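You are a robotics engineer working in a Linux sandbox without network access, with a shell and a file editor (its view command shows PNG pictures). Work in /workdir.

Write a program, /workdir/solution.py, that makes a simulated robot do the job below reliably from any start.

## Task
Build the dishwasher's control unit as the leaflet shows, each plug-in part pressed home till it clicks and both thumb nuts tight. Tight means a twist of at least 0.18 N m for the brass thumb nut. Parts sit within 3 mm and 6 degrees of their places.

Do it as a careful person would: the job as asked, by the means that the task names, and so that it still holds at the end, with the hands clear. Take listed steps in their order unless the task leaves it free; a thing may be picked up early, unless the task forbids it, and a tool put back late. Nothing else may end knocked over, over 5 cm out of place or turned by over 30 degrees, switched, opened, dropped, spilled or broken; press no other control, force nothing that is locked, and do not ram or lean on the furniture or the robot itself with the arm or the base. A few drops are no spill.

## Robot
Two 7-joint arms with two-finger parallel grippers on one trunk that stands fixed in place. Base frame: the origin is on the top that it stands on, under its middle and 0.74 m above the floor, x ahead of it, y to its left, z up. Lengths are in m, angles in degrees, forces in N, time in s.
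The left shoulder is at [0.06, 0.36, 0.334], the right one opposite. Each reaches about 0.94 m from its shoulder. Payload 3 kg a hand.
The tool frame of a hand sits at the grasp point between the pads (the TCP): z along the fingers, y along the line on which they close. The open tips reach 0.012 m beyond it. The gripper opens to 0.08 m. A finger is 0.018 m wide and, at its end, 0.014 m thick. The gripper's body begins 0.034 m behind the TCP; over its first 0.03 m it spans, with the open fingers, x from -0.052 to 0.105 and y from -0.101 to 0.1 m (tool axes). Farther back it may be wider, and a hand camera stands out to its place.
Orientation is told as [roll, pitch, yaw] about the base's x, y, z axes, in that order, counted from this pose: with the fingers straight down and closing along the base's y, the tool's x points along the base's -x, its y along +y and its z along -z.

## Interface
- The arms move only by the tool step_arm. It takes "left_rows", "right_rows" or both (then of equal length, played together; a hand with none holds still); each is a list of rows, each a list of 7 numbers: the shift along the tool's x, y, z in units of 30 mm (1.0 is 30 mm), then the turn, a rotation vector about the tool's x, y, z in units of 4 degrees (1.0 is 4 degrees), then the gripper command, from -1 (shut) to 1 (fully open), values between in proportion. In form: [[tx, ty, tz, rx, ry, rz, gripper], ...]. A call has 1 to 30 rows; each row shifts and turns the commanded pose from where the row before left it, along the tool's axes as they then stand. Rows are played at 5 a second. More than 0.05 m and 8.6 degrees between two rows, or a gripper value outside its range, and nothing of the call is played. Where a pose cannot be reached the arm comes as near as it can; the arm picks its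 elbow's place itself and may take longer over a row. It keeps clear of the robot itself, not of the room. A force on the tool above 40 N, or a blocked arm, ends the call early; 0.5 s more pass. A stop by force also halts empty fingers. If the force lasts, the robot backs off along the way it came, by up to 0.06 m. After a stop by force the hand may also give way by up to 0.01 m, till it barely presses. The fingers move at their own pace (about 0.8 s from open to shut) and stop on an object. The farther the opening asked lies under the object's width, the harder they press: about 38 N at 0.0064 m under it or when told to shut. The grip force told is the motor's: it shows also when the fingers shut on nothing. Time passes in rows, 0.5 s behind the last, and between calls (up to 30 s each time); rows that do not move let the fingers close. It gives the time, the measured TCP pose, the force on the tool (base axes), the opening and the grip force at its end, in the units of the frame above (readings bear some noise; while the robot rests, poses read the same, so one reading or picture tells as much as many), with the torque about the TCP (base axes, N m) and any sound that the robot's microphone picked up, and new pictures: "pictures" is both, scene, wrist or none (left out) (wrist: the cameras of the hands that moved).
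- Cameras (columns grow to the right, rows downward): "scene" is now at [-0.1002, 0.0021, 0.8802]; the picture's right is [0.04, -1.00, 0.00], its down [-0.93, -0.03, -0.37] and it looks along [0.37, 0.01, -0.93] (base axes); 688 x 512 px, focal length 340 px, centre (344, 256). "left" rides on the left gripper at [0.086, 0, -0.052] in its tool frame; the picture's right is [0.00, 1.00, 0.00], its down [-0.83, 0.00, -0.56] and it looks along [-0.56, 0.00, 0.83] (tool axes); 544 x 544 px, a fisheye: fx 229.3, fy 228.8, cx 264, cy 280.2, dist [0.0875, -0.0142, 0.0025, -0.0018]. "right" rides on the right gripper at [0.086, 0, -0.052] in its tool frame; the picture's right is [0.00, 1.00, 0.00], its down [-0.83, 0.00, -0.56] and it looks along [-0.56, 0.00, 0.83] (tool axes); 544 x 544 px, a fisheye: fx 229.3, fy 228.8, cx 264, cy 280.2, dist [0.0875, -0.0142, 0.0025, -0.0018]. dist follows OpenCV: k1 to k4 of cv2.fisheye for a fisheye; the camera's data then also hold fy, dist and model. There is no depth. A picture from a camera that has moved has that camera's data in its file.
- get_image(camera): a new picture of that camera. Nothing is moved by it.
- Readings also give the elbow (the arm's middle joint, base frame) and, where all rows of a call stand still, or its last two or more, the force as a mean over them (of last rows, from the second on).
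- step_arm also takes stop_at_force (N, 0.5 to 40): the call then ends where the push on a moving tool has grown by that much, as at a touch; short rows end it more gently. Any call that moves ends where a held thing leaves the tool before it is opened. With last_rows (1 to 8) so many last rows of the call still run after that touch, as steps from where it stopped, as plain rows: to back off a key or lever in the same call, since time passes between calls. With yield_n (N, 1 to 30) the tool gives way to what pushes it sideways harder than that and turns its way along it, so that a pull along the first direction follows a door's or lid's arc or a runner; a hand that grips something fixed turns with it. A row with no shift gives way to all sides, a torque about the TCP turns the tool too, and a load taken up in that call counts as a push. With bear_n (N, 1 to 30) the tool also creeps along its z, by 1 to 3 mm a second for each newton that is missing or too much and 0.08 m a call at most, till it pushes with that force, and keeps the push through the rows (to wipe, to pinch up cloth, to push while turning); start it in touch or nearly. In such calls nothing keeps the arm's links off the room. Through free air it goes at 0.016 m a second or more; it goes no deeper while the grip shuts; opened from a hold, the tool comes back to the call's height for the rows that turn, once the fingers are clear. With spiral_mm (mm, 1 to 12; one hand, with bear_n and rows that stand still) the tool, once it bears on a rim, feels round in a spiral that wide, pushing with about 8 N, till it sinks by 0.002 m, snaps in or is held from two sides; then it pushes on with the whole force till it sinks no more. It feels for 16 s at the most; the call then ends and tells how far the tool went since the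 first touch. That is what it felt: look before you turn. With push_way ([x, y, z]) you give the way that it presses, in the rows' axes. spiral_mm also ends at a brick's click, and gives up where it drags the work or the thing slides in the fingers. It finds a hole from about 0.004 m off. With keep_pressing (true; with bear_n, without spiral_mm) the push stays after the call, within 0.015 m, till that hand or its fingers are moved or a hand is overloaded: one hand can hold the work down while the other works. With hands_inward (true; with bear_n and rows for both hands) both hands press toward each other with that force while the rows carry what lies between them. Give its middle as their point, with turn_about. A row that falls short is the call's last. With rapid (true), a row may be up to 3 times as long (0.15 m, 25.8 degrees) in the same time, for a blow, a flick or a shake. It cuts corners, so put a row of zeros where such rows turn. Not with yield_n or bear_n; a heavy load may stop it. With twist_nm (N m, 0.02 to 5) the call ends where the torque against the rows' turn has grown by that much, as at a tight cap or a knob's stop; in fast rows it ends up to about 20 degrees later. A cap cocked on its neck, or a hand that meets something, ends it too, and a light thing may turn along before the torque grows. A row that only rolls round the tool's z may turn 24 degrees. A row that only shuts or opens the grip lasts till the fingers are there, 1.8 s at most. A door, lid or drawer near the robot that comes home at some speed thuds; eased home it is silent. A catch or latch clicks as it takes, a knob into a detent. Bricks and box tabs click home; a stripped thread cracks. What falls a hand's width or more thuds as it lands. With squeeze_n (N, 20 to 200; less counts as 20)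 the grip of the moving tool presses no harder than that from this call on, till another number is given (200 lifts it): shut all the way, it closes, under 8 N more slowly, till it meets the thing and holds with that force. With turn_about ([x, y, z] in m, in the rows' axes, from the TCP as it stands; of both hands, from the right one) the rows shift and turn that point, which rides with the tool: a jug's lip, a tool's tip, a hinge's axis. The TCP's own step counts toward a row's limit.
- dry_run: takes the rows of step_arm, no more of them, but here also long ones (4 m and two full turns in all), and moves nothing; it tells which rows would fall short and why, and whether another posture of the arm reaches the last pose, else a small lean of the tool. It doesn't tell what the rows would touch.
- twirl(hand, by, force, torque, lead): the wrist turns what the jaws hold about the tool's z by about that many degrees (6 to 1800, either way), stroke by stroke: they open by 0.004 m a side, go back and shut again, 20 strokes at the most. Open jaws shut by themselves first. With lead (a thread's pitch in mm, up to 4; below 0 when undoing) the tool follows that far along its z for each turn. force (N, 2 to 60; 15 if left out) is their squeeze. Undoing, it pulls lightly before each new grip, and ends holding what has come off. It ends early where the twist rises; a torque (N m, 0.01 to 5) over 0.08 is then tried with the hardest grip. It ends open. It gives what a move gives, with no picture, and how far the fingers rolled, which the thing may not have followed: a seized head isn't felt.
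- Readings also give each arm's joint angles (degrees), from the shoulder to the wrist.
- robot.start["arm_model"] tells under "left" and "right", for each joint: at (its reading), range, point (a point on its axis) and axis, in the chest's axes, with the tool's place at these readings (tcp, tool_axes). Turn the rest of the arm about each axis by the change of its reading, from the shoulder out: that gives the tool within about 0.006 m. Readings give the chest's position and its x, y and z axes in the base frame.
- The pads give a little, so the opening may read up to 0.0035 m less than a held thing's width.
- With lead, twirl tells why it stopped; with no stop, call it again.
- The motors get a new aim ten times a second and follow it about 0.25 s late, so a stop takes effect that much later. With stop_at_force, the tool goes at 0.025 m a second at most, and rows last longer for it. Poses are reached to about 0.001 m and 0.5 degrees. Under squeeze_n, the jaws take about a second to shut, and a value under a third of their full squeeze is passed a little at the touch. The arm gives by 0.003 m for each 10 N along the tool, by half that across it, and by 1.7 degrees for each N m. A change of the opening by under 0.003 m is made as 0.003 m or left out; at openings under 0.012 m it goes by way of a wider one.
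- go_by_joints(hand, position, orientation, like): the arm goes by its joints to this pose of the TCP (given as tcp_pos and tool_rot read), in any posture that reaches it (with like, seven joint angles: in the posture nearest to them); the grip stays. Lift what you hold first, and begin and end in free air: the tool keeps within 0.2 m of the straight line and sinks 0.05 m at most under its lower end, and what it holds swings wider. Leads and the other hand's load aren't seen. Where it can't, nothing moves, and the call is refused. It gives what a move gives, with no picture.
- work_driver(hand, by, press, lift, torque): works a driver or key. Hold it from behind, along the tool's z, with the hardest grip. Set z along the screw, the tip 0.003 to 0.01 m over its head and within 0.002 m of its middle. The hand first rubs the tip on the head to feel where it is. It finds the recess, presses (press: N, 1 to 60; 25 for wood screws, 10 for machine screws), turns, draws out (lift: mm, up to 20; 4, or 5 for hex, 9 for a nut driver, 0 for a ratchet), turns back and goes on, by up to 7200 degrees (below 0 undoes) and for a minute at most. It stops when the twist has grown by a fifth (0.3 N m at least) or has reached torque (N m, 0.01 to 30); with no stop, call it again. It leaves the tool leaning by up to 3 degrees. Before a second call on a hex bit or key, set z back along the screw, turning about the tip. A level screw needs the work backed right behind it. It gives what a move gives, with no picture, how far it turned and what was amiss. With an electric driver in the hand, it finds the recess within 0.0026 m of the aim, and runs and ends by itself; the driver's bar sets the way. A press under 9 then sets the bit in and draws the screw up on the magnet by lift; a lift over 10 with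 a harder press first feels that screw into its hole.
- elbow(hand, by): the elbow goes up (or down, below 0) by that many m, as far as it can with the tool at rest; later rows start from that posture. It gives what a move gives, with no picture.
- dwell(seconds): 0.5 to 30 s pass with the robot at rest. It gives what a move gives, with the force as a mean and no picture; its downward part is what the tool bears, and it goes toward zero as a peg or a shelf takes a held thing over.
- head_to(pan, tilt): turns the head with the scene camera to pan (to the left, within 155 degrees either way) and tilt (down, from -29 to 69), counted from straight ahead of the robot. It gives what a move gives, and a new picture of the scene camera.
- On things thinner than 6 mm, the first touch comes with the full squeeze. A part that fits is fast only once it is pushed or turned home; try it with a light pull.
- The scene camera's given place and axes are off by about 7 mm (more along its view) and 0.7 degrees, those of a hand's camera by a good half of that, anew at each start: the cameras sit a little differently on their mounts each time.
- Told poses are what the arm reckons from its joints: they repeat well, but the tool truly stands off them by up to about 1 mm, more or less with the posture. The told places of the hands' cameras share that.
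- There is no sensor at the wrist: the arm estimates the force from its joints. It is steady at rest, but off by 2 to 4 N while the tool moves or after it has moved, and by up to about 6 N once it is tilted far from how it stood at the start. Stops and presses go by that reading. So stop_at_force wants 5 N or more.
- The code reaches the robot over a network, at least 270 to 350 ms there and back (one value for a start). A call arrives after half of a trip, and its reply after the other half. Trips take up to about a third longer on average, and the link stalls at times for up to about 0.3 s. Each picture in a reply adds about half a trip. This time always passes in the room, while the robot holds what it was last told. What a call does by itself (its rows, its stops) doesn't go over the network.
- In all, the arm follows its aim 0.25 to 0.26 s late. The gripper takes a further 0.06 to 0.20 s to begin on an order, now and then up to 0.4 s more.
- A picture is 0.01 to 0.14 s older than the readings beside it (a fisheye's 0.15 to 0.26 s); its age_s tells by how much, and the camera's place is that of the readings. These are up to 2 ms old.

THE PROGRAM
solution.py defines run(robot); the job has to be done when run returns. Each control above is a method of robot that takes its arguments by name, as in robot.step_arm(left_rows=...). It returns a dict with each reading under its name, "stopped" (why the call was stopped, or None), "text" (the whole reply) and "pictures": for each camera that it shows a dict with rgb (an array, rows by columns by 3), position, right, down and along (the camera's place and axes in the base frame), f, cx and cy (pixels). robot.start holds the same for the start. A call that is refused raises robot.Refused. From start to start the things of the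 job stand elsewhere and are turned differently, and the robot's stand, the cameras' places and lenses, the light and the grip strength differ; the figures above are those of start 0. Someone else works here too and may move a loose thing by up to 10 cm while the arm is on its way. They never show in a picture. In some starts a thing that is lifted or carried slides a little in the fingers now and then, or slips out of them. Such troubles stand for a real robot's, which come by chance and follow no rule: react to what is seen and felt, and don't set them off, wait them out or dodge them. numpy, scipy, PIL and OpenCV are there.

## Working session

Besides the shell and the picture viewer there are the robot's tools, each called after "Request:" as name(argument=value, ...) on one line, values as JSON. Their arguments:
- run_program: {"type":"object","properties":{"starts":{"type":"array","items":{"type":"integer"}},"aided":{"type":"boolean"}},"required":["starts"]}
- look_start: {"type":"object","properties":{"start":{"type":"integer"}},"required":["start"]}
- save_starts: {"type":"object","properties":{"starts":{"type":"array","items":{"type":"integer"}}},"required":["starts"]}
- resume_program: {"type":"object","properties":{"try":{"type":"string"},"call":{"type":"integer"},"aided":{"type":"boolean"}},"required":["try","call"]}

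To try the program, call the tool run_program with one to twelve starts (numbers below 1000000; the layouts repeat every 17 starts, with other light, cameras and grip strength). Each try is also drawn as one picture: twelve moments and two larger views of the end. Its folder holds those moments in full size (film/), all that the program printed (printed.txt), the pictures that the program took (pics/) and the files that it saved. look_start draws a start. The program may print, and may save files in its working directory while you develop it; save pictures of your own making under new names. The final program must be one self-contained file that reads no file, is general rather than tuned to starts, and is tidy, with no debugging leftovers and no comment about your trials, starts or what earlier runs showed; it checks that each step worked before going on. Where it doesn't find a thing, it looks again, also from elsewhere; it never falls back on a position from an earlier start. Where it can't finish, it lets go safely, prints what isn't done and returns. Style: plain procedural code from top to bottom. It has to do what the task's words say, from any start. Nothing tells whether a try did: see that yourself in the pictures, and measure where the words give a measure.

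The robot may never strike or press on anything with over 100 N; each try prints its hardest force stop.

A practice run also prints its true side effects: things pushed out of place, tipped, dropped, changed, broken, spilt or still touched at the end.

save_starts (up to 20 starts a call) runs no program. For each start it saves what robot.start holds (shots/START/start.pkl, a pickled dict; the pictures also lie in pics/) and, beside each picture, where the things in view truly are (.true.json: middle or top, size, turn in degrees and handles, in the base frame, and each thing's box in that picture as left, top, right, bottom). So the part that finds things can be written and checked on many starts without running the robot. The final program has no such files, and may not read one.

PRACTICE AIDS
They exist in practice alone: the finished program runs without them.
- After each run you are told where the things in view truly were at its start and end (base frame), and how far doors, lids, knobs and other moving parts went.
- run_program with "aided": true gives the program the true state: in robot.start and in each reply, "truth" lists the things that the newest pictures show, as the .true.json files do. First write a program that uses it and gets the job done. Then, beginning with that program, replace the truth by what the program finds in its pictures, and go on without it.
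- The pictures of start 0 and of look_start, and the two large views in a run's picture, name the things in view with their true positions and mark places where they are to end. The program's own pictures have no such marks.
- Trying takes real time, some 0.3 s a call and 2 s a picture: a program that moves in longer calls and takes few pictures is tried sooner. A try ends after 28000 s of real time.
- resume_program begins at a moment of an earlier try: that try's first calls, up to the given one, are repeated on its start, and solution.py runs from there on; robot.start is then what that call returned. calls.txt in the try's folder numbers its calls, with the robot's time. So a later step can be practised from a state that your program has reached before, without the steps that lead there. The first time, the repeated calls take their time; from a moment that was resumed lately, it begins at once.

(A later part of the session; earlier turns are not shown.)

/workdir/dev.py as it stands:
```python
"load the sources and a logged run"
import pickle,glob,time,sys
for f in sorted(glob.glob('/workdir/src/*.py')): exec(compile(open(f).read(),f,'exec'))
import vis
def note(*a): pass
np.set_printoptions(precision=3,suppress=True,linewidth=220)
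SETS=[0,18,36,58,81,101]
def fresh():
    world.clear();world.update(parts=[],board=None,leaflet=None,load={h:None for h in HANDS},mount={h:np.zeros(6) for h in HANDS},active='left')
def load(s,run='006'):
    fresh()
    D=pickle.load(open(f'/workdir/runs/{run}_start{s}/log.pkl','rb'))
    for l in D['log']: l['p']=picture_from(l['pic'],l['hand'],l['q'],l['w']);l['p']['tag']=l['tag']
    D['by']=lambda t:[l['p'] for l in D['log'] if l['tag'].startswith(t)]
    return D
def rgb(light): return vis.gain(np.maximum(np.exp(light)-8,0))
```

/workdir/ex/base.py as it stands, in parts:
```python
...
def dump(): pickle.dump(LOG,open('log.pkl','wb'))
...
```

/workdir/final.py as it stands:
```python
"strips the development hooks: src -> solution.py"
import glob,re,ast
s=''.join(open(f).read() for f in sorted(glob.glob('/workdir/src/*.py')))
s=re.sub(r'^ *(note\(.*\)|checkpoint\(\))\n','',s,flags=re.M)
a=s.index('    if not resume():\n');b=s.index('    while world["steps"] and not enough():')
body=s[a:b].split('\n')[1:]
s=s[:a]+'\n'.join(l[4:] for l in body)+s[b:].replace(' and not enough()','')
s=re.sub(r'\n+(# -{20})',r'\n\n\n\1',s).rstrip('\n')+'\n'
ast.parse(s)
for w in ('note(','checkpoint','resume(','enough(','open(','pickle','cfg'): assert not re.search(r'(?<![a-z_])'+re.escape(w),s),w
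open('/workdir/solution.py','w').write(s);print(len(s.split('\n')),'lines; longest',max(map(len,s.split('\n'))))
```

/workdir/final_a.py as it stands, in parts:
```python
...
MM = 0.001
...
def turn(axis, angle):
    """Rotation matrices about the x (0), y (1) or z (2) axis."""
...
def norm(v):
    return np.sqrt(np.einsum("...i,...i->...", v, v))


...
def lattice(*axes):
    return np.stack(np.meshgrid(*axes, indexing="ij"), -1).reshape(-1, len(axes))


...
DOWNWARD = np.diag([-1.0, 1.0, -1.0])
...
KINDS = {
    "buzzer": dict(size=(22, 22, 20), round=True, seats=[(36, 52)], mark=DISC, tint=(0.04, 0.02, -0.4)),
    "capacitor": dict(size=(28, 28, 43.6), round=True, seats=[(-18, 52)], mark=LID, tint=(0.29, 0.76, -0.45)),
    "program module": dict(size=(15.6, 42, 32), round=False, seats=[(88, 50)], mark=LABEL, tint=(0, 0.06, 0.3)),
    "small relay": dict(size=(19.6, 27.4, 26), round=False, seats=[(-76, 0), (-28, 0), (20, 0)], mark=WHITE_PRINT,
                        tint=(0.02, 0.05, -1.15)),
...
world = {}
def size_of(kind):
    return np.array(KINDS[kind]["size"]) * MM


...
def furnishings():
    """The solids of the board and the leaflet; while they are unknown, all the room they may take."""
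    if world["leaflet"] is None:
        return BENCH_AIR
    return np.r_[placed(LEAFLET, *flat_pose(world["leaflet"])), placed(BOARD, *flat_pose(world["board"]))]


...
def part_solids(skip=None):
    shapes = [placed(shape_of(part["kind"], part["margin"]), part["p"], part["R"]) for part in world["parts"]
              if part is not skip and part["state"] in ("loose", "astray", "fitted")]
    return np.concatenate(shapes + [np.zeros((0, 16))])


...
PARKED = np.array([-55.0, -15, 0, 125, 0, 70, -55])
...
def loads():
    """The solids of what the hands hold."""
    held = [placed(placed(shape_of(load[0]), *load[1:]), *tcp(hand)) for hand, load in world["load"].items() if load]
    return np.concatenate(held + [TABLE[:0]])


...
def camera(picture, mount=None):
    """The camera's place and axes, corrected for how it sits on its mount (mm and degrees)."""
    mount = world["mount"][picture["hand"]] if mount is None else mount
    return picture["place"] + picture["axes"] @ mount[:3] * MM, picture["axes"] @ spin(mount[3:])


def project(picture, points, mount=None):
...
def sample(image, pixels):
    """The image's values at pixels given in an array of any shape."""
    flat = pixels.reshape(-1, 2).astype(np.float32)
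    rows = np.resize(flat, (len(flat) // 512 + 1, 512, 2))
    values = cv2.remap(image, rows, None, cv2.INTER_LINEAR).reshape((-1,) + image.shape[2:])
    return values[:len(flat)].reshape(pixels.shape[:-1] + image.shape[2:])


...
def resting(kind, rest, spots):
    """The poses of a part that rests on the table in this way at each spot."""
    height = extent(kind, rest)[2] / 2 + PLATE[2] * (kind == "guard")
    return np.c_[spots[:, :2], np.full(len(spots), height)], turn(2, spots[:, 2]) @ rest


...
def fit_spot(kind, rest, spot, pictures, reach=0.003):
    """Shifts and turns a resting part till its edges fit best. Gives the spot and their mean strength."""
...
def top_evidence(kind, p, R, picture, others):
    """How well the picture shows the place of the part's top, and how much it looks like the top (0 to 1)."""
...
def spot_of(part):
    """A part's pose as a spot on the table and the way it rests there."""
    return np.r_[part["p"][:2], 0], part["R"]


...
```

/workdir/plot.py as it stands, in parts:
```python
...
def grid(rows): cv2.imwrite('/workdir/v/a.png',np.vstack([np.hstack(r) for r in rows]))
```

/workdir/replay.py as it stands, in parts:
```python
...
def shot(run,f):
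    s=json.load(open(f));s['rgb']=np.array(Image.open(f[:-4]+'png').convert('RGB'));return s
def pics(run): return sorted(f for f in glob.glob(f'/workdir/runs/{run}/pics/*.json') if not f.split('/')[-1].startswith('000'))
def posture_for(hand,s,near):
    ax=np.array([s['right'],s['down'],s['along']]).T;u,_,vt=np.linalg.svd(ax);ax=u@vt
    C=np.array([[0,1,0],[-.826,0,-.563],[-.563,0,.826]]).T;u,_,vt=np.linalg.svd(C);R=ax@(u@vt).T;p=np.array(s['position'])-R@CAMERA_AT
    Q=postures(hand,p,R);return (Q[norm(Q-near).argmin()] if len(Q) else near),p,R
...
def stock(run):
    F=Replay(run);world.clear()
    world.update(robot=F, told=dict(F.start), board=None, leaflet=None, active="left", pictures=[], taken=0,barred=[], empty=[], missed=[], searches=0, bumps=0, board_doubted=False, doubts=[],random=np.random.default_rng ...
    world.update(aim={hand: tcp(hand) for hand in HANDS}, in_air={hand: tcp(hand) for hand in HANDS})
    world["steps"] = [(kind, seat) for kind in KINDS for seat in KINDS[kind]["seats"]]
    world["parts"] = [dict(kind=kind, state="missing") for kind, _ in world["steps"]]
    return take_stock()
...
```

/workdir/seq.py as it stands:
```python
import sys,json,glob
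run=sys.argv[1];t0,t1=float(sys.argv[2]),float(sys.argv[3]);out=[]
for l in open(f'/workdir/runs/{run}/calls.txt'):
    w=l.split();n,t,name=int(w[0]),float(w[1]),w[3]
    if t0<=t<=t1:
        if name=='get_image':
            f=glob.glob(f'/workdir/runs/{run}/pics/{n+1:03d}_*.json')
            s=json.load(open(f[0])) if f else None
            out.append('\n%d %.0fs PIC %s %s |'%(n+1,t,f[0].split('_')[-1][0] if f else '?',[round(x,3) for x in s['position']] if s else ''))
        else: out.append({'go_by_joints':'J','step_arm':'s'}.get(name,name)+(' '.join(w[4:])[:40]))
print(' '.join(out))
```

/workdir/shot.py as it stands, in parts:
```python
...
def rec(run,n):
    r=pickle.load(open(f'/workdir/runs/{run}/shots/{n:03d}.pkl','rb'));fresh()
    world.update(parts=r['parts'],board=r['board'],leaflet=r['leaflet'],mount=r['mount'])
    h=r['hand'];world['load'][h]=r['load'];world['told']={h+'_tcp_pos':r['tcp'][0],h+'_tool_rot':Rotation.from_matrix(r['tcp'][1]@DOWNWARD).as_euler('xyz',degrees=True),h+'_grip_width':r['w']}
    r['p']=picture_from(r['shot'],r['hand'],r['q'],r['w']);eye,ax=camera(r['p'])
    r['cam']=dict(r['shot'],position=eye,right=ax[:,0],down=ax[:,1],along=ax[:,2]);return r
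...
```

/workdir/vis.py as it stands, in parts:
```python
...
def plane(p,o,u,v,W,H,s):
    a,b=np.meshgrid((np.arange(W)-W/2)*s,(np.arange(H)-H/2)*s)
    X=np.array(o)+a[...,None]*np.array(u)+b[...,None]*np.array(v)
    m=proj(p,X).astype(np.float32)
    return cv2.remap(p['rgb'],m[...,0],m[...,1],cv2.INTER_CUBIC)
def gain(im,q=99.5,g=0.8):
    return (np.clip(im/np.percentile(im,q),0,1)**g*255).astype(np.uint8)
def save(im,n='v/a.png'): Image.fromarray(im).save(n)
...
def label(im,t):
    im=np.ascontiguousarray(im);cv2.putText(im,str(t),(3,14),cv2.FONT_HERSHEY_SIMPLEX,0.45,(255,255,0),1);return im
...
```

```bash
cd /workdir; sed -i 's/n+1/n/g' seq.py; python3 seq.py 022_start46 270 620; sed -n 1,28p vis.py
```

```text
s s s 
133 274s PIC ?  | J J 
136 282s PIC ?  | J J s 
140 294s PIC r [0.235, 0.179, 0.079] | s s s s J J s s s s s 
152 317s PIC ?  | J J s 
156 326s PIC ?  | s s s s J J s s s s s 
168 352s PIC ?  | J J 
171 355s PIC r [0.386, 0.231, 0.132] | J J s 
175 370s PIC ?  | s s s s J J J J s s s s s 
189 398s PIC r [0.21, 0.182, 0.08] | J s 
192 403s PIC ?  | s s s s J J J J J s s s s s 
207 433s PIC ?  | J J 
210 436s PIC r [0.093, 0.151, 0.189] | J J s 
214 450s PIC ?  | s s s s J J J J s s s s s 
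228 479s PIC ?  | J s 
231 484s PIC ?  | s s s s J J J J J s s s s s 
246 514s PIC ?  | J J 
249 518s PIC r [0.093, 0.15, 0.188] | J J s 
253 532s PIC ?  | s s s s J J J J s s s s s 
267 560s PIC ?  | J s 
270 565s PIC ?  | s s s s J J J J J s s s s s 
285 596s PIC ?  | J J 
288 599s PIC ?  | J J s 
292 613s PIC ?  | s s
import numpy as np, cv2, pickle
from PIL import Image
def proj(p,X):
    X=np.asarray(X,float)-p['position']
    x,y,z=X@p['right'],X@p['down'],X@p['along']
    r=np.hypot(x,y)+1e-12;t=np.arctan2(r,z);k=p['dist'];t2=t*t
    d=t*(1+t2*(k[0]+t2*(k[1]+t2*(k[2]+t2*k[3]))))/r
    return np.stack([p['cx']+p['f']*x*d,p['cy']+p['fy']*y*d],-1)
def plane(p,o,u,v,W,H,s):
    a,b=np.meshgrid((np.arange(W)-W/2)*s,(np.arange(H)-H/2)*s)
    X=np.array(o)+a[...,None]*np.array(u)+b[...,None]*np.array(v)
    m=proj(p,X).astype(np.float32)
    return cv2.remap(p['rgb'],m[...,0],m[...,1],cv2.INTER_CUBIC)
def gain(im,q=99.5,g=0.8):
    return (np.clip(im/np.percentile(im,q),0,1)**g*255).astype(np.uint8)
def save(im,n='v/a.png'): Image.fromarray(im).save(n)
def pin(p,c,size=0.07,N=300,up=(0,0,1)):
    c=np.array(c,float);d=c-p['position'];d/=np.linalg.norm(d)
    u=np.cross(d,up);
    if np.linalg.norm(u)<0.1: u=-p['right']
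    u/=np.linalg.norm(u);v=np.cross(d,u)
    return plane(p,c,u,v,N,N,size/N)
def grid(ims,n):
    ims=list(ims)
    while len(ims)%n: ims.append(np.zeros_like(ims[0]))
    return np.vstack([np.hstack(ims[i:i+n]) for i in range(0,len(ims),n)])
def label(im,t):
    im=np.ascontiguousarray(im);cv2.putText(im,str(t),(3,14),cv2.FONT_HERSHEY_SIMPLEX,0.45,(255,255,0),1);return im
```

```bash
cd /workdir; ls runs/022_start46/pics | grep json | tr '\n' ' ' | sed 's/.json//g' | cut -c1-900; grep get_image runs/022_start46/calls.txt | awk '{printf $1" "}' | cut -c1-400; grep -c get_image runs/022_start46/calls.txt; for s in 31 32 43; do grep -c get_image runs/022_start$s/calls.txt; ls runs/022_start$s/pics | grep -c json; done
```

```text
000_left 000_right 000_scene 006_left 009_left 011_left 014_left 016_left 022_left 024_left 028_right 031_right 033_right 036_right 038_right 043_right 046_right 049_right 051_right 053_right 056_right 058_right 066_left 068_left 071_left 073_left 075_left 081_left 090_left 100_left 102_left 106_left 119_left 126_right 140_right 143_right 147_right 154_right 163_right 166_right 171_right 184_right 189_right 202_right 205_right 210_right 226_right 229_right 249_right 252_right 256_right 272_right 276_right 295_right 298_right 302_right 318_right 321_right 340_right 344_right 348_right 364_right 367_right 386_right 389_right 393_right 409_right 412_right 429_right 432_right 436_right 452_right 455_right 471_right 474_right 478_right 494_right 497_right 514_right 517_right 521_right 536_right 540_right 558_right 561_right 566_right 581_right 584_right 601_right 604_right 608_right 623_right
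5 7 9 11 13 17 19 22 24 26 28 30 34 36 38 40 42 44 46 51 53 55 57 59 63 71 79 81 84 95 101 113 116 119 125 133 136 140 152 156 168 171 175 189 192 207 210 214 228 231 246 249 253 267 270 285 288 292 306 309 324 327 331 345 348 362 365 369 383 386 400 403 407 421 424 438 441 445 459 462 477 480 484 498 501 515 518 522 536 539 553 556 560 574 577 591 594 598 612 615 629 632 636 650 653 667 670 674 6
119
128
131
360
363
186
189
```

```bash
cd /workdir; cat > fin.py <<'EOF'
"pictures of a run of the final file"
exec(open('/workdir/replay.py').read())
def listing(run):
    calls=[l.split() for l in open(f'/workdir/runs/{run}/calls.txt')]
    fs=sorted(pics(run),key=lambda f:int(f.split('/')[-1].split('_')[0]));out=[];seq='';k=0
    for w in calls:
        if w[3]=='get_image':
            s=json.load(open(fs[k]));h='left' if 'left' in fs[k].split('/')[-1] else 'right';q,p,R=posture_for(h,s,PARKED)
            out.append(dict(k=k,call=int(w[0]),t=float(w[1]),f=fs[k],hand=h,p=p,R=R,q=q,seq=seq));seq='';k+=1
        else: seq+={'go_by_joints':'J','step_arm':'s','twirl':'T'}[w[3]]
    return out
def show(L,t0,t1):
    for l in L:
        if t0<=l['t']<=t1: print(l['seq'].rjust(26),'#%d c%d %.0fs'%(l['k'],l['call'],l['t']),l['hand'][0],(l['p']*1000).round(),Rotation.from_matrix(l['R']@DOWNWARD).as_euler('xyz',degrees=True).round())
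def crop(l,c=None,size=.09,N=250):
    s=shot(0,l['f'])
    for k in ('position','right','down','along'): s[k]=np.array(s[k])
    c=l['p']+l['R'][:,2]*.012 if c is None else np.array(c,float)
    d=c-s['position'];d/=norm(d);u=s['right']-d*(d@s['right']);u/=norm(u)
    return vis.label(vis.gain(vis.plane(s,c,u,np.cross(d,u),N,N,size/N),99.7,.7),'#%d %.0fs'%(l['k'],l['t']))
EOF
python3 - <<'EOF'
exec(open('/workdir/fin.py').read())
L=listing('022_start46');show(L,270,700)
S=[l for l in L if 280<l['t']<620]
vis.save(vis.grid([crop(l,[.27,.222,.01],.13) for l in S[:20]],5))
EOF
```

```text
                   sssssss #35 c133 274s r [351.   3. 109.] [-0.  0. 29.]
                        JJ #36 c136 282s r [304. 229.  71.] [  -0.  -14. -129.]
                       JJs #37 c140 294s r [300. 222.  80.] [   0.    0. -174.]
               ssssJJsssss #38 c152 317s r [115. 124.  80.] [  0.   0. 120.]
                       JJs #39 c156 326s r [123. 131.  82.] [   0.  -32. -150.]
               ssssJJsssss #40 c168 352s r [100. 150.  90.] [ 0. 58.  0.]
                        JJ #41 c171 355s r [123. 150.  71.] [-0. 24.  0.]
                       JJs #42 c175 370s r [ 99. 151.  88.] [ 0. 55.  1.]
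             ssssJJJJsssss #43 c189 398s r [247. 230.  83.] [   0.  -35. -150.]
                        Js #44 c192 403s r [247. 230.  82.] [   0.  -35. -151.]
            ssssJJJJJsssss #45 c207 433s r [100. 150.  87.] [-0. 55. -0.]
                        JJ #46 c210 436s r [122. 150.  71.] [-0. 24. -0.]
                       JJs #47 c214 450s r [100. 150.  88.] [-0. 55. -0.]
             ssssJJJJsssss #48 c228 479s r [247. 229.  83.] [   0.  -35. -150.]
                        Js #49 c231 484s r [246. 229.  82.] [   0.  -35. -151.]
            ssssJJJJJsssss #50 c246 514s r [100. 150.  87.] [-0. 55.  0.]
                        JJ #51 c249 518s r [122. 150.  71.] [-0. 25. -0.]
                       JJs #52 c253 532s r [ 99. 150.  88.] [ 0. 55.  0.]
             ssssJJJJsssss #53 c267 560s r [248. 229.  83.] [   0.  -35. -150.]
                        Js #54 c270 565s r [245. 229.  83.] [   0.  -35. -151.]
            ssssJJJJJsssss #55 c285 596s r [100. 150.  85.] [-0. 55. -0.]
                        JJ #56 c288 599s r [123. 150.  71.] [-0. 25.  0.]
                       JJs #57 c292 613s r [100. 150.  88.] [-0. 55. -0.]
             ssssJJJJsssss #58 c306 641s r [248. 229.  83.] [   0.  -35. -150.]
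                        Js #59 c309 646s r [247. 230.  82.] [   0.  -35. -150.]
            ssssJJJJJsssss #60 c324 677s r [ 99. 150.  87.] [-0. 55. -0.]
                        JJ #61 c327 682s r [123. 150.  71.] [ 0. 25. -0.]
                       JJs #62 c331 695s r [100. 150.  88.] [-0. 55. -1.]
```

View /workdir/v/a.png

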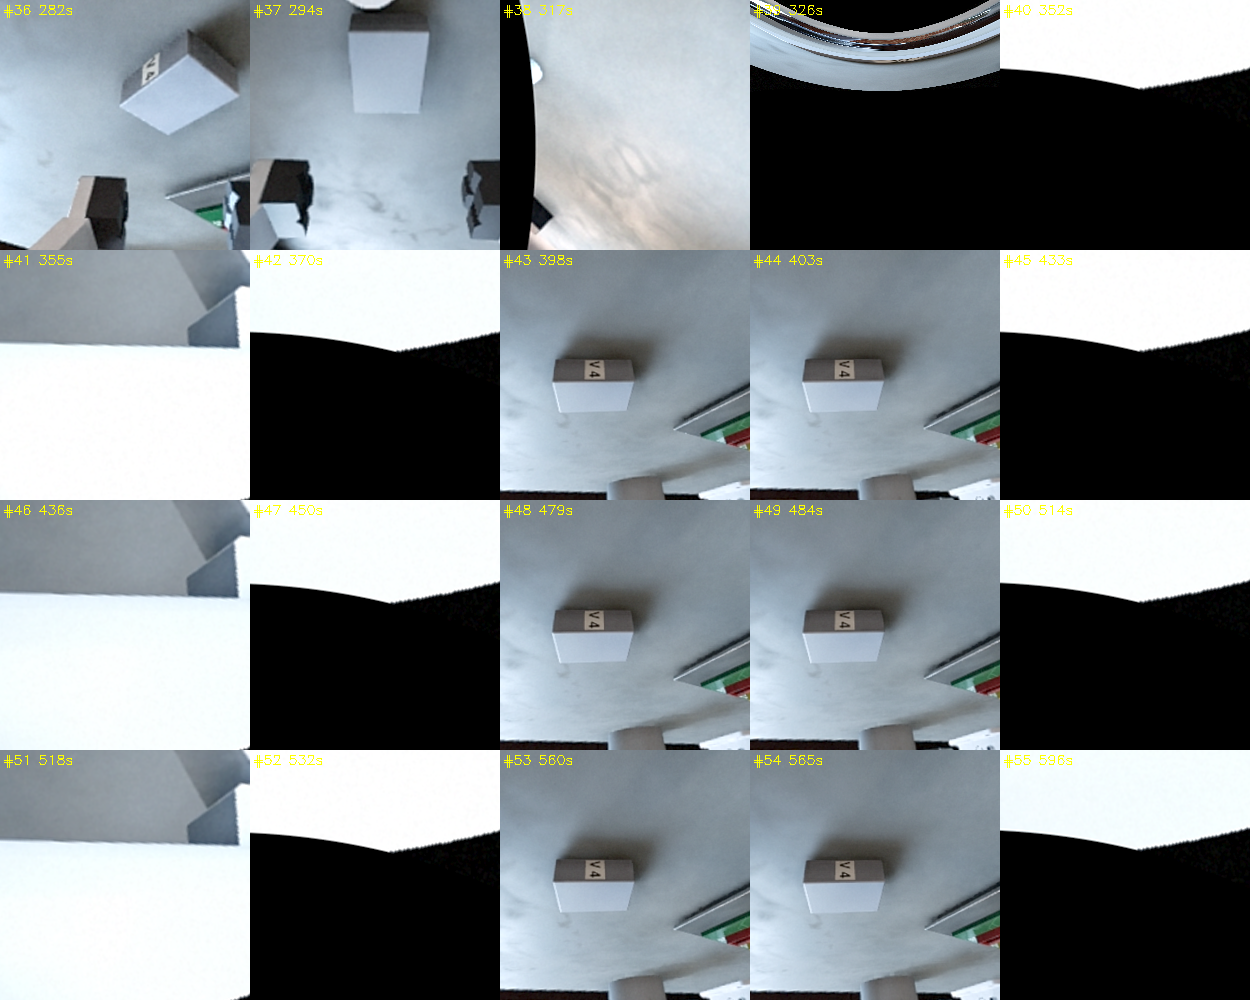

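```bash
cd /workdir; python3 - <<'EOF'
exec(open('/workdir/fin.py').read())
L=listing('022_start46')
vis.save(vis.grid([crop(L[k],[.1,.15,.025],.1,330) for k in (38,39,40,41,42,45,46,47)],4))
EOF
```

```text
(no output)
```

View /workdir/v/a.png

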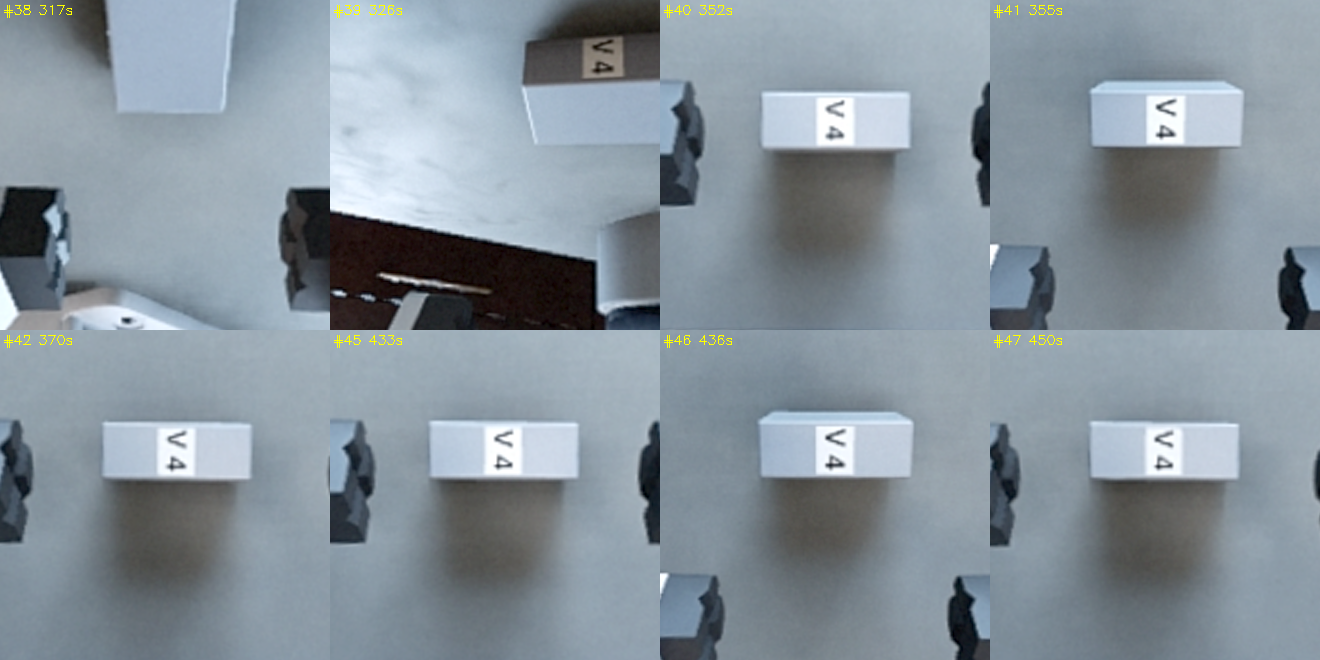

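```bash
cd /workdir; python3 - <<'EOF'
exec(open('/workdir/fin.py').read())
L=listing('022_start43');show(L,770,1130);print();show(L,1500,1715)
S=[l for l in L if 776<l['t']<1130]
def c(l):
    held=l['p'][2]>0 and abs(l['p'][:2]-[.25,.117]).max()<.02
    return crop(l,None if held else l['p']*[1,1,0]+[0,0,.012],.12)
vis.save(vis.grid([c(l) for l in S[:25]],5))
EOF
```

```text
                  ssssssss #74 c351 775s l [298.   5.  96.] [ -0.  47. 179.]
                        JJ #75 c354 781s l [ 147. -123.   69.] [   0.  -14. -123.]
                        JJ #76 c357 787s l [ 136. -126.   69.] [  0. -14. -32.]
                    JJJJJs #77 c364 805s r [ 134. -132.   83.] [  0. -35.  11.]
               ssssJJsssss #78 c376 836s r [ 131. -133.   83.] [  0. -35.  12.]
JJJJJJJJJJJJJJJJJJJJJJJJJJJJJJJJJJJJ #79 c413 945s r [ 161. -111.  151.] [ 0. 29. 45.]
                         J #80 c415 947s r [ 147. -103.  151.] [ 0. 29. 78.]
                      JJJJ #81 c420 960s l [ 146. -123.   70.] [  -0.  -13. -123.]
                        JJ #82 c423 966s l [ 134. -125.   70.] [ -0. -14. -34.]
                    JJJJJs #83 c430 984s r [ 133. -132.   83.] [  0. -35.  11.]
            ssssJJJJJsssss #84 c445 1013s r [ 131. -132.   84.] [  0. -35.  10.]
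                     JJJJJ #85 c451 1029s l [ 146. -126.  154.] [  -0.   17. -145.]
                        JJ #86 c454 1035s l [ 135. -127.  154.] [  0.  16. -22.]
                         J #87 c456 1038s l [ 137. -134.  154.] [-0. 16. 55.]
                        JJ #88 c459 1046s l [ 147. -125.   70.] [   0.  -14. -147.]
                        JJ #89 c462 1051s l [ 142. -127.   70.] [ 0. -4. 54.]
                        JJ #90 c465 1060s l [ 145. -122.   70.] [  -0.  -13. -121.]
                        JJ #91 c468 1066s l [ 147. -133.   70.] [ -0. -14. 148.]
                    JJJJJs #92 c475 1084s r [ 132. -132.   83.] [  0. -35.   9.]
              ssssJJJsssss #93 c488 1110s r [ 130. -132.   83.] [  0. -35.  11.]
                    JJJJJJ #94 c495 1127s l [ 144. -126.  154.] [  -0.   16. -145.]

                     JJJJJ #130 c672 1507s l [ 142. -125.  154.] [   0.   16. -145.]
                        JJ #131 c675 1512s l [ 132. -125.  154.] [  0.  16. -22.]
                         J #132 c677 1516s l [ 133. -133.  154.] [ 0. 16. 55.]
                        JJ #133 c680 1524s l [ 144. -126.   70.] [  -0.  -14. -168.]
                        JJ #134 c683 1530s l [ 139. -124.   70.] [ 0. -4. 55.]
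                        JJ #135 c686 1538s l [ 138. -119.   69.] [  -0.  -14. -101.]
                        JJ #136 c689 1545s l [ 144. -131.   71.] [ -0. -14. 149.]
                     JJJJs #137 c695 1560s r [ 180. -120.   83.] [ -0. -35.  11.]
              ssssJJJsssss #138 c708 1588s r [ 181. -120.   83.] [  0. -35.  11.]
                     JJJJJ #139 c714 1602s l [ 140. -124.  154.] [   0.   16. -145.]
                        JJ #140 c717 1607s l [ 131. -125.  155.] [ -0.  16. -23.]
                         J #141 c719 1610s l [ 133. -132.  154.] [ 0. 16. 55.]
                        JJ #142 c722 1619s l [ 143. -125.   69.] [   0.  -14. -168.]
                        JJ #143 c725 1624s l [ 138. -124.   70.] [ 0. -4. 55.]
                    JJJJJs #144 c732 1641s r [ 128. -130.   83.] [  0. -35.  11.]
              ssssJJJsssss #145 c745 1672s r [ 383. -214.   86.] [ -0.  55. 120.]
                       JJs #146 c749 1678s r [ 389. -224.   88.] [ -0.   0. 120.]
                     ssssJ #147 c755 1691s r [250. 118. 100.] [-0. -0. 89.]
                   sssssss #148 c763 1711s r [251. 119.  91.] [-0. -1. 89.]
```

View /workdir/v/a.png

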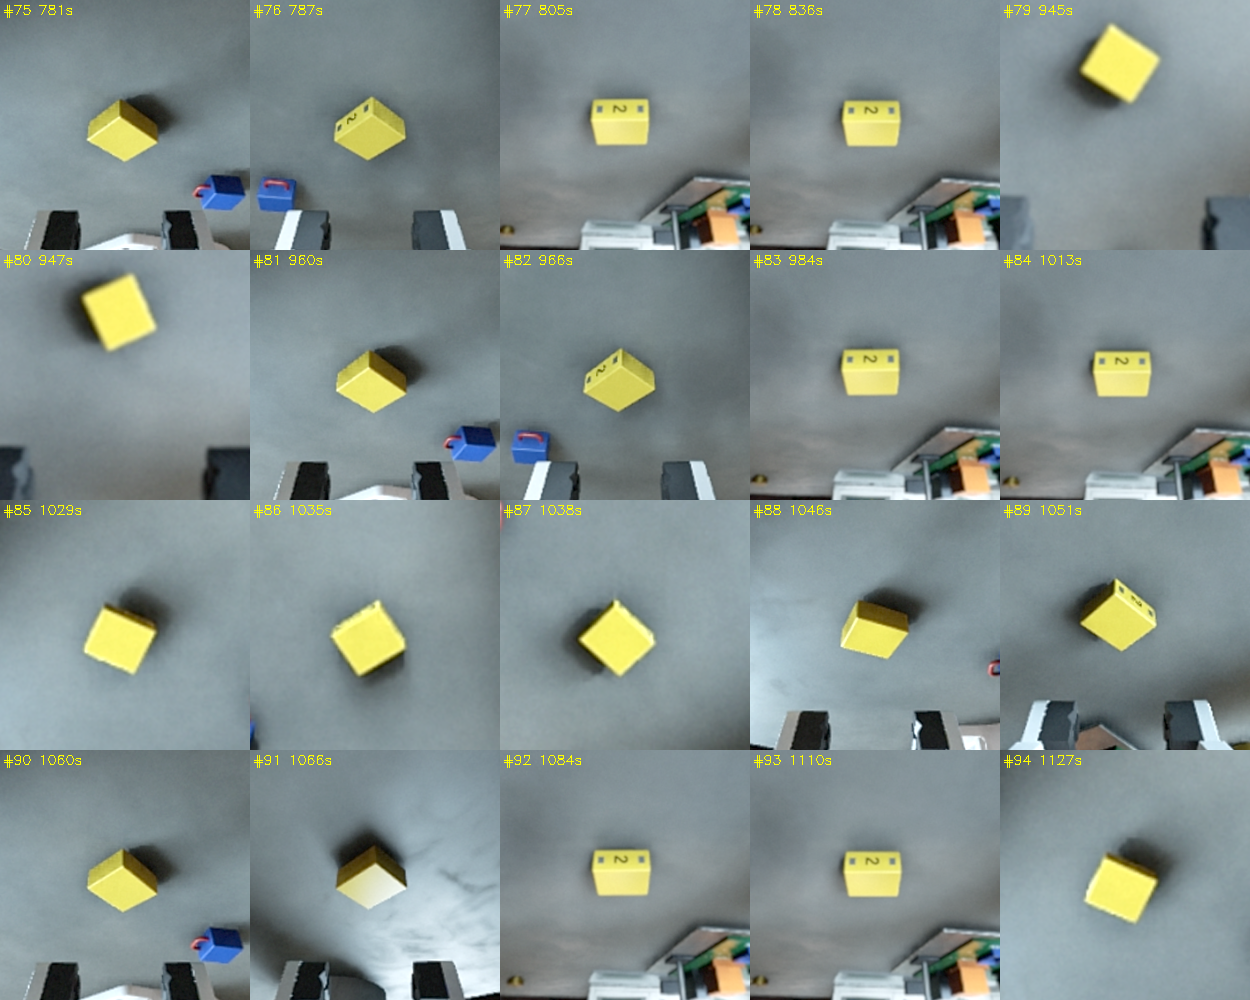

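```bash
cd /workdir; sed -n 364,447p runs/022_start43/calls.txt | awk '{printf "%s:%s%s ",$1,substr($4,1,1),(NR>1?sprintf("%.1f",$2-p):""); p=$2}'; echo; python3 - <<'EOF'
exec(open('/workdir/fin.py').read())
L=listing('022_start32');show(L,2000,2500);print();show(L,3200,3900)
EOF
```

```text
364:g 365:s2.2 366:s3.4 367:s1.5 368:s2.0 369:g4.3 370:g6.4 371:s1.0 372:s3.0 373:s3.7 374:s1.2 375:s1.4 376:g0.4 377:g6.6 378:g1.8 379:g2.2 380:g4.7 381:g1.7 382:g4.0 383:g1.7 384:g4.7 385:g1.6 386:g2.5 387:g4.3 388:g1.5 389:g4.6 390:g2.0 391:g3.8 392:g1.6 393:g4.7 394:g1.7 395:g4.9 396:g2.5 397:g2.3 398:g5.3 399:g2.2 400:g1.6 401:g4.4 402:g1.6 403:g4.0 404:g2.0 405:g2.8 406:g4.2 407:g2.2 408:g3.1 409:g2.8 410:g1.5 411:g1.4 412:g4.5 413:g0.3 414:g1.7 415:g0.3 416:g3.6 417:g2.5 418:g3.2 419:g3.1 420:g0.4 421:g3.1 422:g2.9 423:g0.3 424:g5.2 425:g3.0 426:g3.5 427:g2.9 428:g1.6 429:s1.2 430:g0.3 431:s2.3 432:s3.4 433:s1.4 434:s2.1 435:g2.1 436:g1.4 437:g2.0 438:g2.0 439:g1.4 440:s1.0 441:s3.0 442:s3.5 443:s1.7 444:s1.4 445:g0.3 446:g2.6 447:g2.8 
                    ssssss #192 c897 2002s l [312.   2. 123.] [0. 1. 1.]
                       JJs #193 c901 2009s l [ 314. -185.   81.] [ -0.  12. -60.]
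                  ssssJssJ #194 c910 2026s l [ 387. -220.  154.] [  0.  16. -55.]
                         J #195 c912 2028s l [ 385. -223.  155.] [  0.  16. -22.]
                         J #196 c914 2032s l [ 386. -230.  155.] [ 0. 16. 55.]
                        Js #197 c917 2037s l [ 376. -255.   80.] [-0.  0. 15.]
                     ssssJ #198 c923 2050s l [313. 131. 122.] [-0. -0. 14.]
               sssssJsssss #199 c935 2076s l [ 375. -256.   81.] [-0.  0. 15.]
                         J #200 c937 2080s l [302.  19. 193.] [  0.  16. -55.]
                         J #201 c939 2082s l [296.  10. 192.] [ -0.  16. -22.]
                         J #202 c941 2085s l [301. -12. 192.] [ 0. 16. 55.]
                         J #203 c943 2090s l [ 372. -252.  154.] [  0.  16. -55.]
                         J #204 c945 2092s l [ 369. -254.  154.] [ -0.  16. -22.]
                         J #205 c947 2096s l [ 371. -262.  155.] [ 0. 16. 55.]
                        Js #206 c950 2101s l [ 375. -255.   81.] [ 0.  0. 15.]
                     ssssJ #207 c956 2114s l [313. 130. 122.] [ 0.  0. 44.]
               sssssJsssss #208 c968 2140s l [ 374. -256.   81.] [ 0. -0. 15.]
                         J #209 c970 2144s l [302.  19. 192.] [  0.  16. -55.]
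                         J #210 c972 2146s l [296.  11. 193.] [ -0.  16. -22.]
                         J #211 c974 2149s l [301. -11. 192.] [ 0. 16. 55.]
                         J #212 c976 2154s l [ 372. -251.  154.] [  0.  16. -55.]
                         J #213 c978 2156s l [ 370. -254.  154.] [  0.  16. -23.]
                         J #214 c980 2159s l [ 371. -261.  154.] [-0. 17. 55.]
                        Js #215 c983 2164s l [ 376. -256.   81.] [-0. -0. 15.]
                     ssssJ #216 c989 2177s l [313. 130. 122.] [ -0.   0. -16.]
               sssssJsssss #217 c1001 2204s l [ 375. -256.   80.] [ 0.  0. 15.]
                         J #218 c1003 2208s l [302.  18. 192.] [  0.  16. -55.]
                         J #219 c1005 2211s l [296.  10. 192.] [ -0.  16. -23.]
                         J #220 c1007 2214s l [302. -11. 192.] [-0. 16. 55.]
                         J #221 c1009 2218s l [ 371. -251.  155.] [  0.  16. -55.]
                         J #222 c1011 2221s l [ 369. -254.  154.] [ -0.  16. -22.]
                         J #223 c1013 2224s l [ 371. -261.  155.] [ 0. 16. 55.]
                        Js #224 c1016 2229s l [ 375. -255.   81.] [ 0.  0. 15.]
                     ssssJ #225 c1022 2242s l [313. 131. 122.] [ 0. -0. 14.]
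               sssssJsssss #226 c1034 2269s l [ 374. -256.   81.] [ 0. -0. 15.]
                         J #227 c1036 2273s l [302.  19. 193.] [  0.  16. -55.]
                         J #228 c1038 2275s l [296.  11. 192.] [ -0.  16. -23.]
                         J #229 c1040 2278s l [302. -11. 192.] [ 0. 16. 55.]
                         J #230 c1042 2283s l [ 371. -251.  154.] [  0.  16. -55.]
                         J #231 c1044 2286s l [ 369. -254.  154.] [ -0.  16. -22.]
                         J #232 c1046 2289s l [ 371. -261.  154.] [-0. 16. 55.]
                        Js #233 c1049 2294s l [ 376. -256.   81.] [ 0.  0. 15.]
                     ssssJ #234 c1055 2307s l [313. 130. 122.] [ -0.   0. -15.]
               sssssJsssss #235 c1067 2334s l [ 374. -256.   81.] [ 0.  0. 15.]
                         J #236 c1069 2338s l [302.  18. 192.] [ -0.  16. -55.]
                         J #237 c1071 2340s l [295.  10. 192.] [ -0.  16. -22.]
                         J #238 c1073 2343s l [302. -11. 193.] [ 0. 16. 55.]
                         J #239 c1075 2348s l [ 371. -251.  155.] [ -0.  16. -55.]
                         J #240 c1077 2350s l [ 370. -253.  154.] [ -0.  16. -23.]
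                         J #241 c1079 2354s l [ 372. -261.  154.] [-0. 16. 55.]
                      JJJs #242 c1084 2367s r [ 377. -255.   80.] [ 0. -0. 15.]
                     ssssJ #243 c1090 2380s r [314. 130. 121.] [-0. -0. 45.]
               sssssJsssss #244 c1102 2408s r [ 376. -256.   81.] [-0. -0. 15.]
                         J #245 c1104 2412s r [303.  18. 192.] [  0.  16. -55.]
                         J #246 c1106 2415s r [296.  10. 192.] [  0.  16. -23.]
                         J #247 c1108 2418s r [303. -12. 192.] [-0. 16. 55.]
                         J #248 c1110 2422s r [ 374. -252.  154.] [  0.  16. -55.]
                         J #249 c1112 2424s r [ 371. -256.  154.] [ 0. 16.  0.]
                         J #250 c1114 2427s r [ 374. -260.  153.] [-0. 16. 55.]
                        Js #251 c1117 2432s r [ 377. -255.   80.] [-0.  0. 15.]
                     ssssJ #252 c1123 2445s r [314. 130. 121.] [-0. -0. 30.]
               sssssJsssss #253 c1135 2472s r [ 375. -255.   80.] [-0.  0. 15.]
                         J #254 c1137 2476s r [302.  18. 192.] [  0.  16. -55.]
                         J #255 c1139 2478s r [296.  11. 192.] [  0.  16. -23.]
                         J #256 c1141 2482s r [316. -15. 192.] [  0.  16. 100.]
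                         J #257 c1143 2486s r [ 373. -251.  154.] [  0.  17. -55.]
                         J #258 c1145 2489s r [ 371. -256.  154.] [ 0. 16.  0.]
                         J #259 c1147 2492s r [ 373. -261.  154.] [ 0. 16. 55.]
                        Js #260 c1150 2496s r [ 377. -255.   80.] [ 0.  0. 15.]

                     ssssJ #355 c1509 3206s r [313. 131. 122.] [ 0.  0. 15.]
ssssTsTsTsTsTsTsTsTsTsssss #356 c1536 3605s r [310. 128. 122.] [-0. -0. -0.]
                     JJJJs #357 c1542 3620s l [ 436. -291.   81.] [0. 0. 0.]
                     ssssJ #358 c1548 3633s l [ 311. -124.  121.] [  0.   0. -45.]
      ssssTsTsTsTsTsTsssss #359 c1569 3858s l [ 311. -123.  122.] [  0.   0. -35.]
```

```bash
cd /workdir; python3 - <<'EOF'
exec(open('/workdir/fin.py').read())
L=listing('022_start32');show(L,2950,3210)
ks=[193,197,198,199,207,216,243,355,356,357,358,359]
def c(l):
    held=l['p'][2]>.11
    return crop(l,l['p']-[0,0,.02] if held else l['p']*[1,1,0]+[0,0,.012],.11 if held else .07,310)
vis.save(vis.grid([c(L[k]) for k in ks],4))
EOF
```

```text
               sssssJsssss #320 c1381 2954s r [ 380. -239.   81.] [  0.  -0. -15.]
                         J #321 c1383 2957s r [302.  17. 192.] [  0.  16. -55.]
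                         J #322 c1385 2960s r [296.   9. 192.] [  0.  16. -22.]
                         J #323 c1387 2963s r [302. -12. 192.] [ 0. 16. 55.]
                         J #324 c1389 2967s r [ 378. -235.  154.] [  0.  16. -55.]
                         J #325 c1391 2969s r [ 375. -239.  154.] [ 0. 16.  0.]
                         J #326 c1393 2972s r [ 378. -244.  154.] [-0. 16. 55.]
                        Js #327 c1396 2979s r [ 382. -239.   80.] [  0.   0. -45.]
                     ssssJ #328 c1402 2993s r [313. 130. 122.] [ 0. -0. 30.]
               sssssJsssss #329 c1414 3020s r [ 381. -238.   80.] [  0.   0. -45.]
                         J #330 c1416 3024s r [302.  18. 192.] [ -0.  16. -55.]
                         J #331 c1418 3027s r [296.  11. 192.] [  0.  16. -22.]
                         J #332 c1420 3031s r [315. -14. 192.] [ -0.  16. 100.]
                         J #333 c1422 3035s r [ 378. -234.  153.] [ -0.  17. -55.]
                         J #334 c1424 3038s r [ 375. -238.  154.] [-0. 16.  0.]
                         J #335 c1426 3041s r [ 378. -243.  154.] [-0. 16. 55.]
                        Js #336 c1429 3047s r [ 382. -239.   81.] [ -0.   0. -45.]
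                     ssssJ #337 c1435 3061s r [313. 130. 121.] [ 0.  0. -0.]
               sssssJsssss #338 c1447 3090s r [ 381. -237.   81.] [ -0.   0. -45.]
                         J #339 c1449 3095s r [303.  18. 192.] [  0.  16. -55.]
                         J #340 c1451 3098s r [296.  10. 192.] [  0.  16. -23.]
                         J #341 c1453 3102s r [315. -14. 192.] [ -0.  16. 100.]
                         J #342 c1455 3106s r [ 378. -233.  154.] [ -0.  16. -55.]
                         J #343 c1457 3108s r [ 375. -238.  154.] [ 0. 16.  0.]
                         J #344 c1459 3111s r [ 378. -242.  154.] [-0. 16. 55.]
                        Js #345 c1462 3118s r [ 382. -239.   81.] [  0.  -0. -45.]
                  ssssJssJ #346 c1471 3135s r [ 391. -201.  154.] [ -0.  16. -55.]
                         J #347 c1473 3138s r [ 389. -206.  154.] [ 0. 16.  0.]
                         J #348 c1475 3141s r [ 392. -211.  154.] [-0. 16. 55.]
                        Js #349 c1478 3146s r [ 396. -225.   80.] [  0.   0. -15.]
                     ssssJ #350 c1484 3159s r [314. 129. 122.] [ 0. -0. -0.]
               sssssJssssJ #351 c1496 3184s r [ 392. -220.  154.] [  0.  17. -55.]
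                         J #352 c1498 3186s r [ 389. -225.  154.] [ 0. 16.  0.]
                         J #353 c1500 3189s r [ 391. -229.  154.] [ 0. 16. 55.]
                        Js #354 c1503 3194s r [ 393. -224.   80.] [ -0.   0. -15.]
                     ssssJ #355 c1509 3206s r [313. 131. 122.] [ 0.  0. 15.]
```

View /workdir/v/a.png

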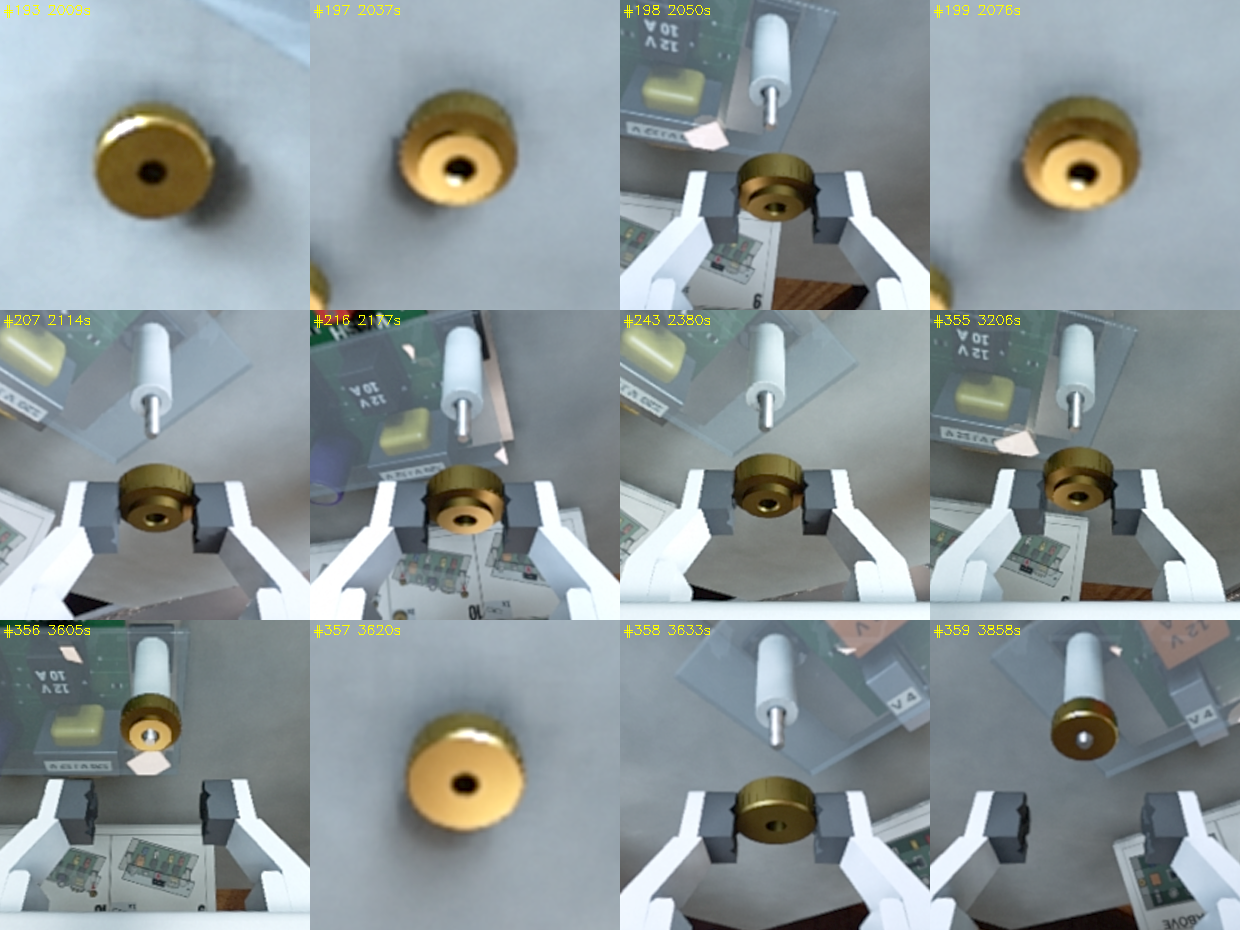

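```bash
cd /workdir; export OMP_NUM_THREADS=1
cat > marks.py <<'EOF'
"collect rectified face patches of parts from dev runs"
exec(open('/workdir/shot.py').read())
import os,collections
out=[]
runs=[d.split('/')[-1] for d in sorted(glob.glob('/workdir/runs/0[12]*_start*')) if len(glob.glob(d+'/shots/*.pkl'))>40 and d.split('/')[-1][:3] in ('010','014','017','019','021')]
runs=runs[int(sys.argv[1])::2]
G=lattice(np.arange(-16,16.1,.5),np.arange(-28,28.1,.5),[0])*MM
for run in runs:
    for f in sorted(glob.glob(f'/workdir/runs/{run}/shots/*.pkl'))[24:]:
        n=int(f[-7:-4]);r=rec(run,n);pic=r['p'];eye=camera(pic)[0]
        for part in world['parts']:
            k=part['kind']
            if part['state'] not in('loose','fitted') or not KINDS[k]['mark'] or norm(eye-part['p'])>.26 or not part.get('top_known'): continue
            p,R=part['p'],part['R']
            if part['state']=='loose':
                spot,rest=spot_of(part);s,st=fit_spot(k,rest,spot,[pic],.0015)
                if st<.9: continue
                (p,),(R,)=resting(k,rest,s[None])
            others=np.r_[part_solids(part),loads(),furnishings()[:2] if part['state']=='fitted' else furnishings()]
            others=others[(others[:,3]<.1)|(others[:,5]>.01)]
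            for flip in (0,1):
                S=R@turn(1,180*flip)
                if S[2,2]<-.7: continue
                seen,like=top_evidence(k,p,S,pic,others)
                if seen>.15:
                    patch=sample(pic['light'],project(pic,p+(G+[0,0,size_of(k)[2]/2])@S.T)).reshape(65,113,3).astype(np.float16)
                    out.append(dict(run=run,n=n,kind=k,top=not flip,up=R[2,2]>.7,state=part['state'],seen=seen,like=like,patch=patch))
pickle.dump(out,open(f'/workdir/marks{sys.argv[1]}.pkl','wb'));print(len(runs),len(out))
EOF
time (python3 marks.py 0 & python3 marks.py 1; wait)
python3 - <<'EOF'
import pickle,numpy as np
D=sum((pickle.load(open(f'/workdir/marks{i}.pkl','rb')) for i in (0,1)),[])
np.set_printoptions(precision=2,suppress=True,linewidth=200)
for k in dict.fromkeys(d['kind'] for d in D):
    for name,f in (('top up',lambda d:d['top'] and d['up']),('top side',lambda d:d['top'] and not d['up']),('bottom',lambda d:not d['top'])):
        v=[d['like'] for d in D if d['kind']==k and f(d) and d['seen']>.6]
        if v: print(k.ljust(15),name.ljust(9),str(len(v)).rjust(4),np.percentile(v,[0,3,10,25,50,75,90,97,100]))
EOF
```

```text
11 2897
11 6787
buzzer          top up    1238 [-0.73  0.09  0.59  1.08  1.35  1.57  1.75  1.94  2.32]
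buzzer          bottom      14 [-0.09 -0.06 -0.01  0.01  0.03  0.05  0.06  0.08  0.09]
capacitor       top up    1498 [-0.83  0.15  0.25  0.36  0.86  1.15  1.25  1.49  2.11]
capacitor       top side     7 [0.88 0.88 0.88 0.89 0.96 0.99 1.01 1.01 1.01]
capacitor       bottom       6 [-0.72 -0.71 -0.68 -0.62 -0.57 -0.29 -0.18 -0.16 -0.15]
program module  top up    1015 [-1.82 -0.04  0.37  0.55  0.75  1.01  1.11  1.35  1.59]
program module  top side    25 [0.51 0.6  0.9  1.08 1.51 1.77 2.01 2.2  2.33]
program module  bottom       7 [-0.36 -0.33 -0.25 -0.15 -0.11 -0.02  0.01  0.03  0.05]
small relay     top up    2424 [-2.15 -0.    0.66  1.52  2.09  2.77  3.33  3.87  4.21]
small relay     top side    56 [0.12 1.52 1.73 1.97 2.61 2.9  3.19 3.52 3.65]
small relay     bottom      12 [-0.05 -0.05 -0.03 -0.01  0.02  0.04  0.07  0.08  0.09]
heater relay    top up     550 [-1.62 -0.52  0.26  0.98  1.32  1.62  2.01  2.32  2.93]
heater relay    top side     3 [1.76 1.79 1.84 1.94 2.12 2.25 2.32 2.36 2.38]
heater relay    bottom       1 [-0.17 -0.17 -0.17 -0.17 -0.17 -0.17 -0.17 -0.17 -0.17]
yellow fuse     top up     604 [-5.41 -0.36  0.41  1.24  1.73  1.95  2.3   2.63  3.3 ]
yellow fuse     top side    35 [0.48 0.68 1.7  2.04 2.52 2.63 2.7  2.74 2.75]
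yellow fuse     bottom      10 [-0.82 -0.8  -0.74 -0.36 -0.08 -0.    0.03  0.08  0.1 ]
red fuse        top up     484 [-3.81 -0.28  0.48  0.97  1.21  1.43  1.52  1.71  2.24]
red fuse        top side    22 [1.07 1.18 1.4  1.56 1.75 1.87 1.9  1.92 1.94]
red fuse        bottom       7 [-0.26 -0.22 -0.13 -0.03 -0.01  0.08  0.12  0.13  0.13]
blue jumper     top up     447 [-1.96 -0.96 -0.04  1.64  2.61  3.65  4.22  4.57  5.12]
blue jumper     top side    35 [-0.01  1.28  1.78  2.11  2.33  2.54  2.69  2.88  2.94]
blue jumper     bottom      24 [-0.9  -0.42 -0.18 -0.1  -0.06 -0.03 -0.    0.    0.01]
white jumper    top up     464 [-0.9  -0.16  0.08  1.13  1.53  2.16  2.5   3.54  5.05]
white jumper    top side    60 [-0.88 -0.04  0.16  1.53  2.14  2.41  2.62  2.82  3.01]
white jumper    bottom      36 [-0.24 -0.18 -0.13 -0.1  -0.02  0.13  0.19  0.24  0.28]
real	7m3.201s
user	9m28.216s
sys	0m45.875s
```

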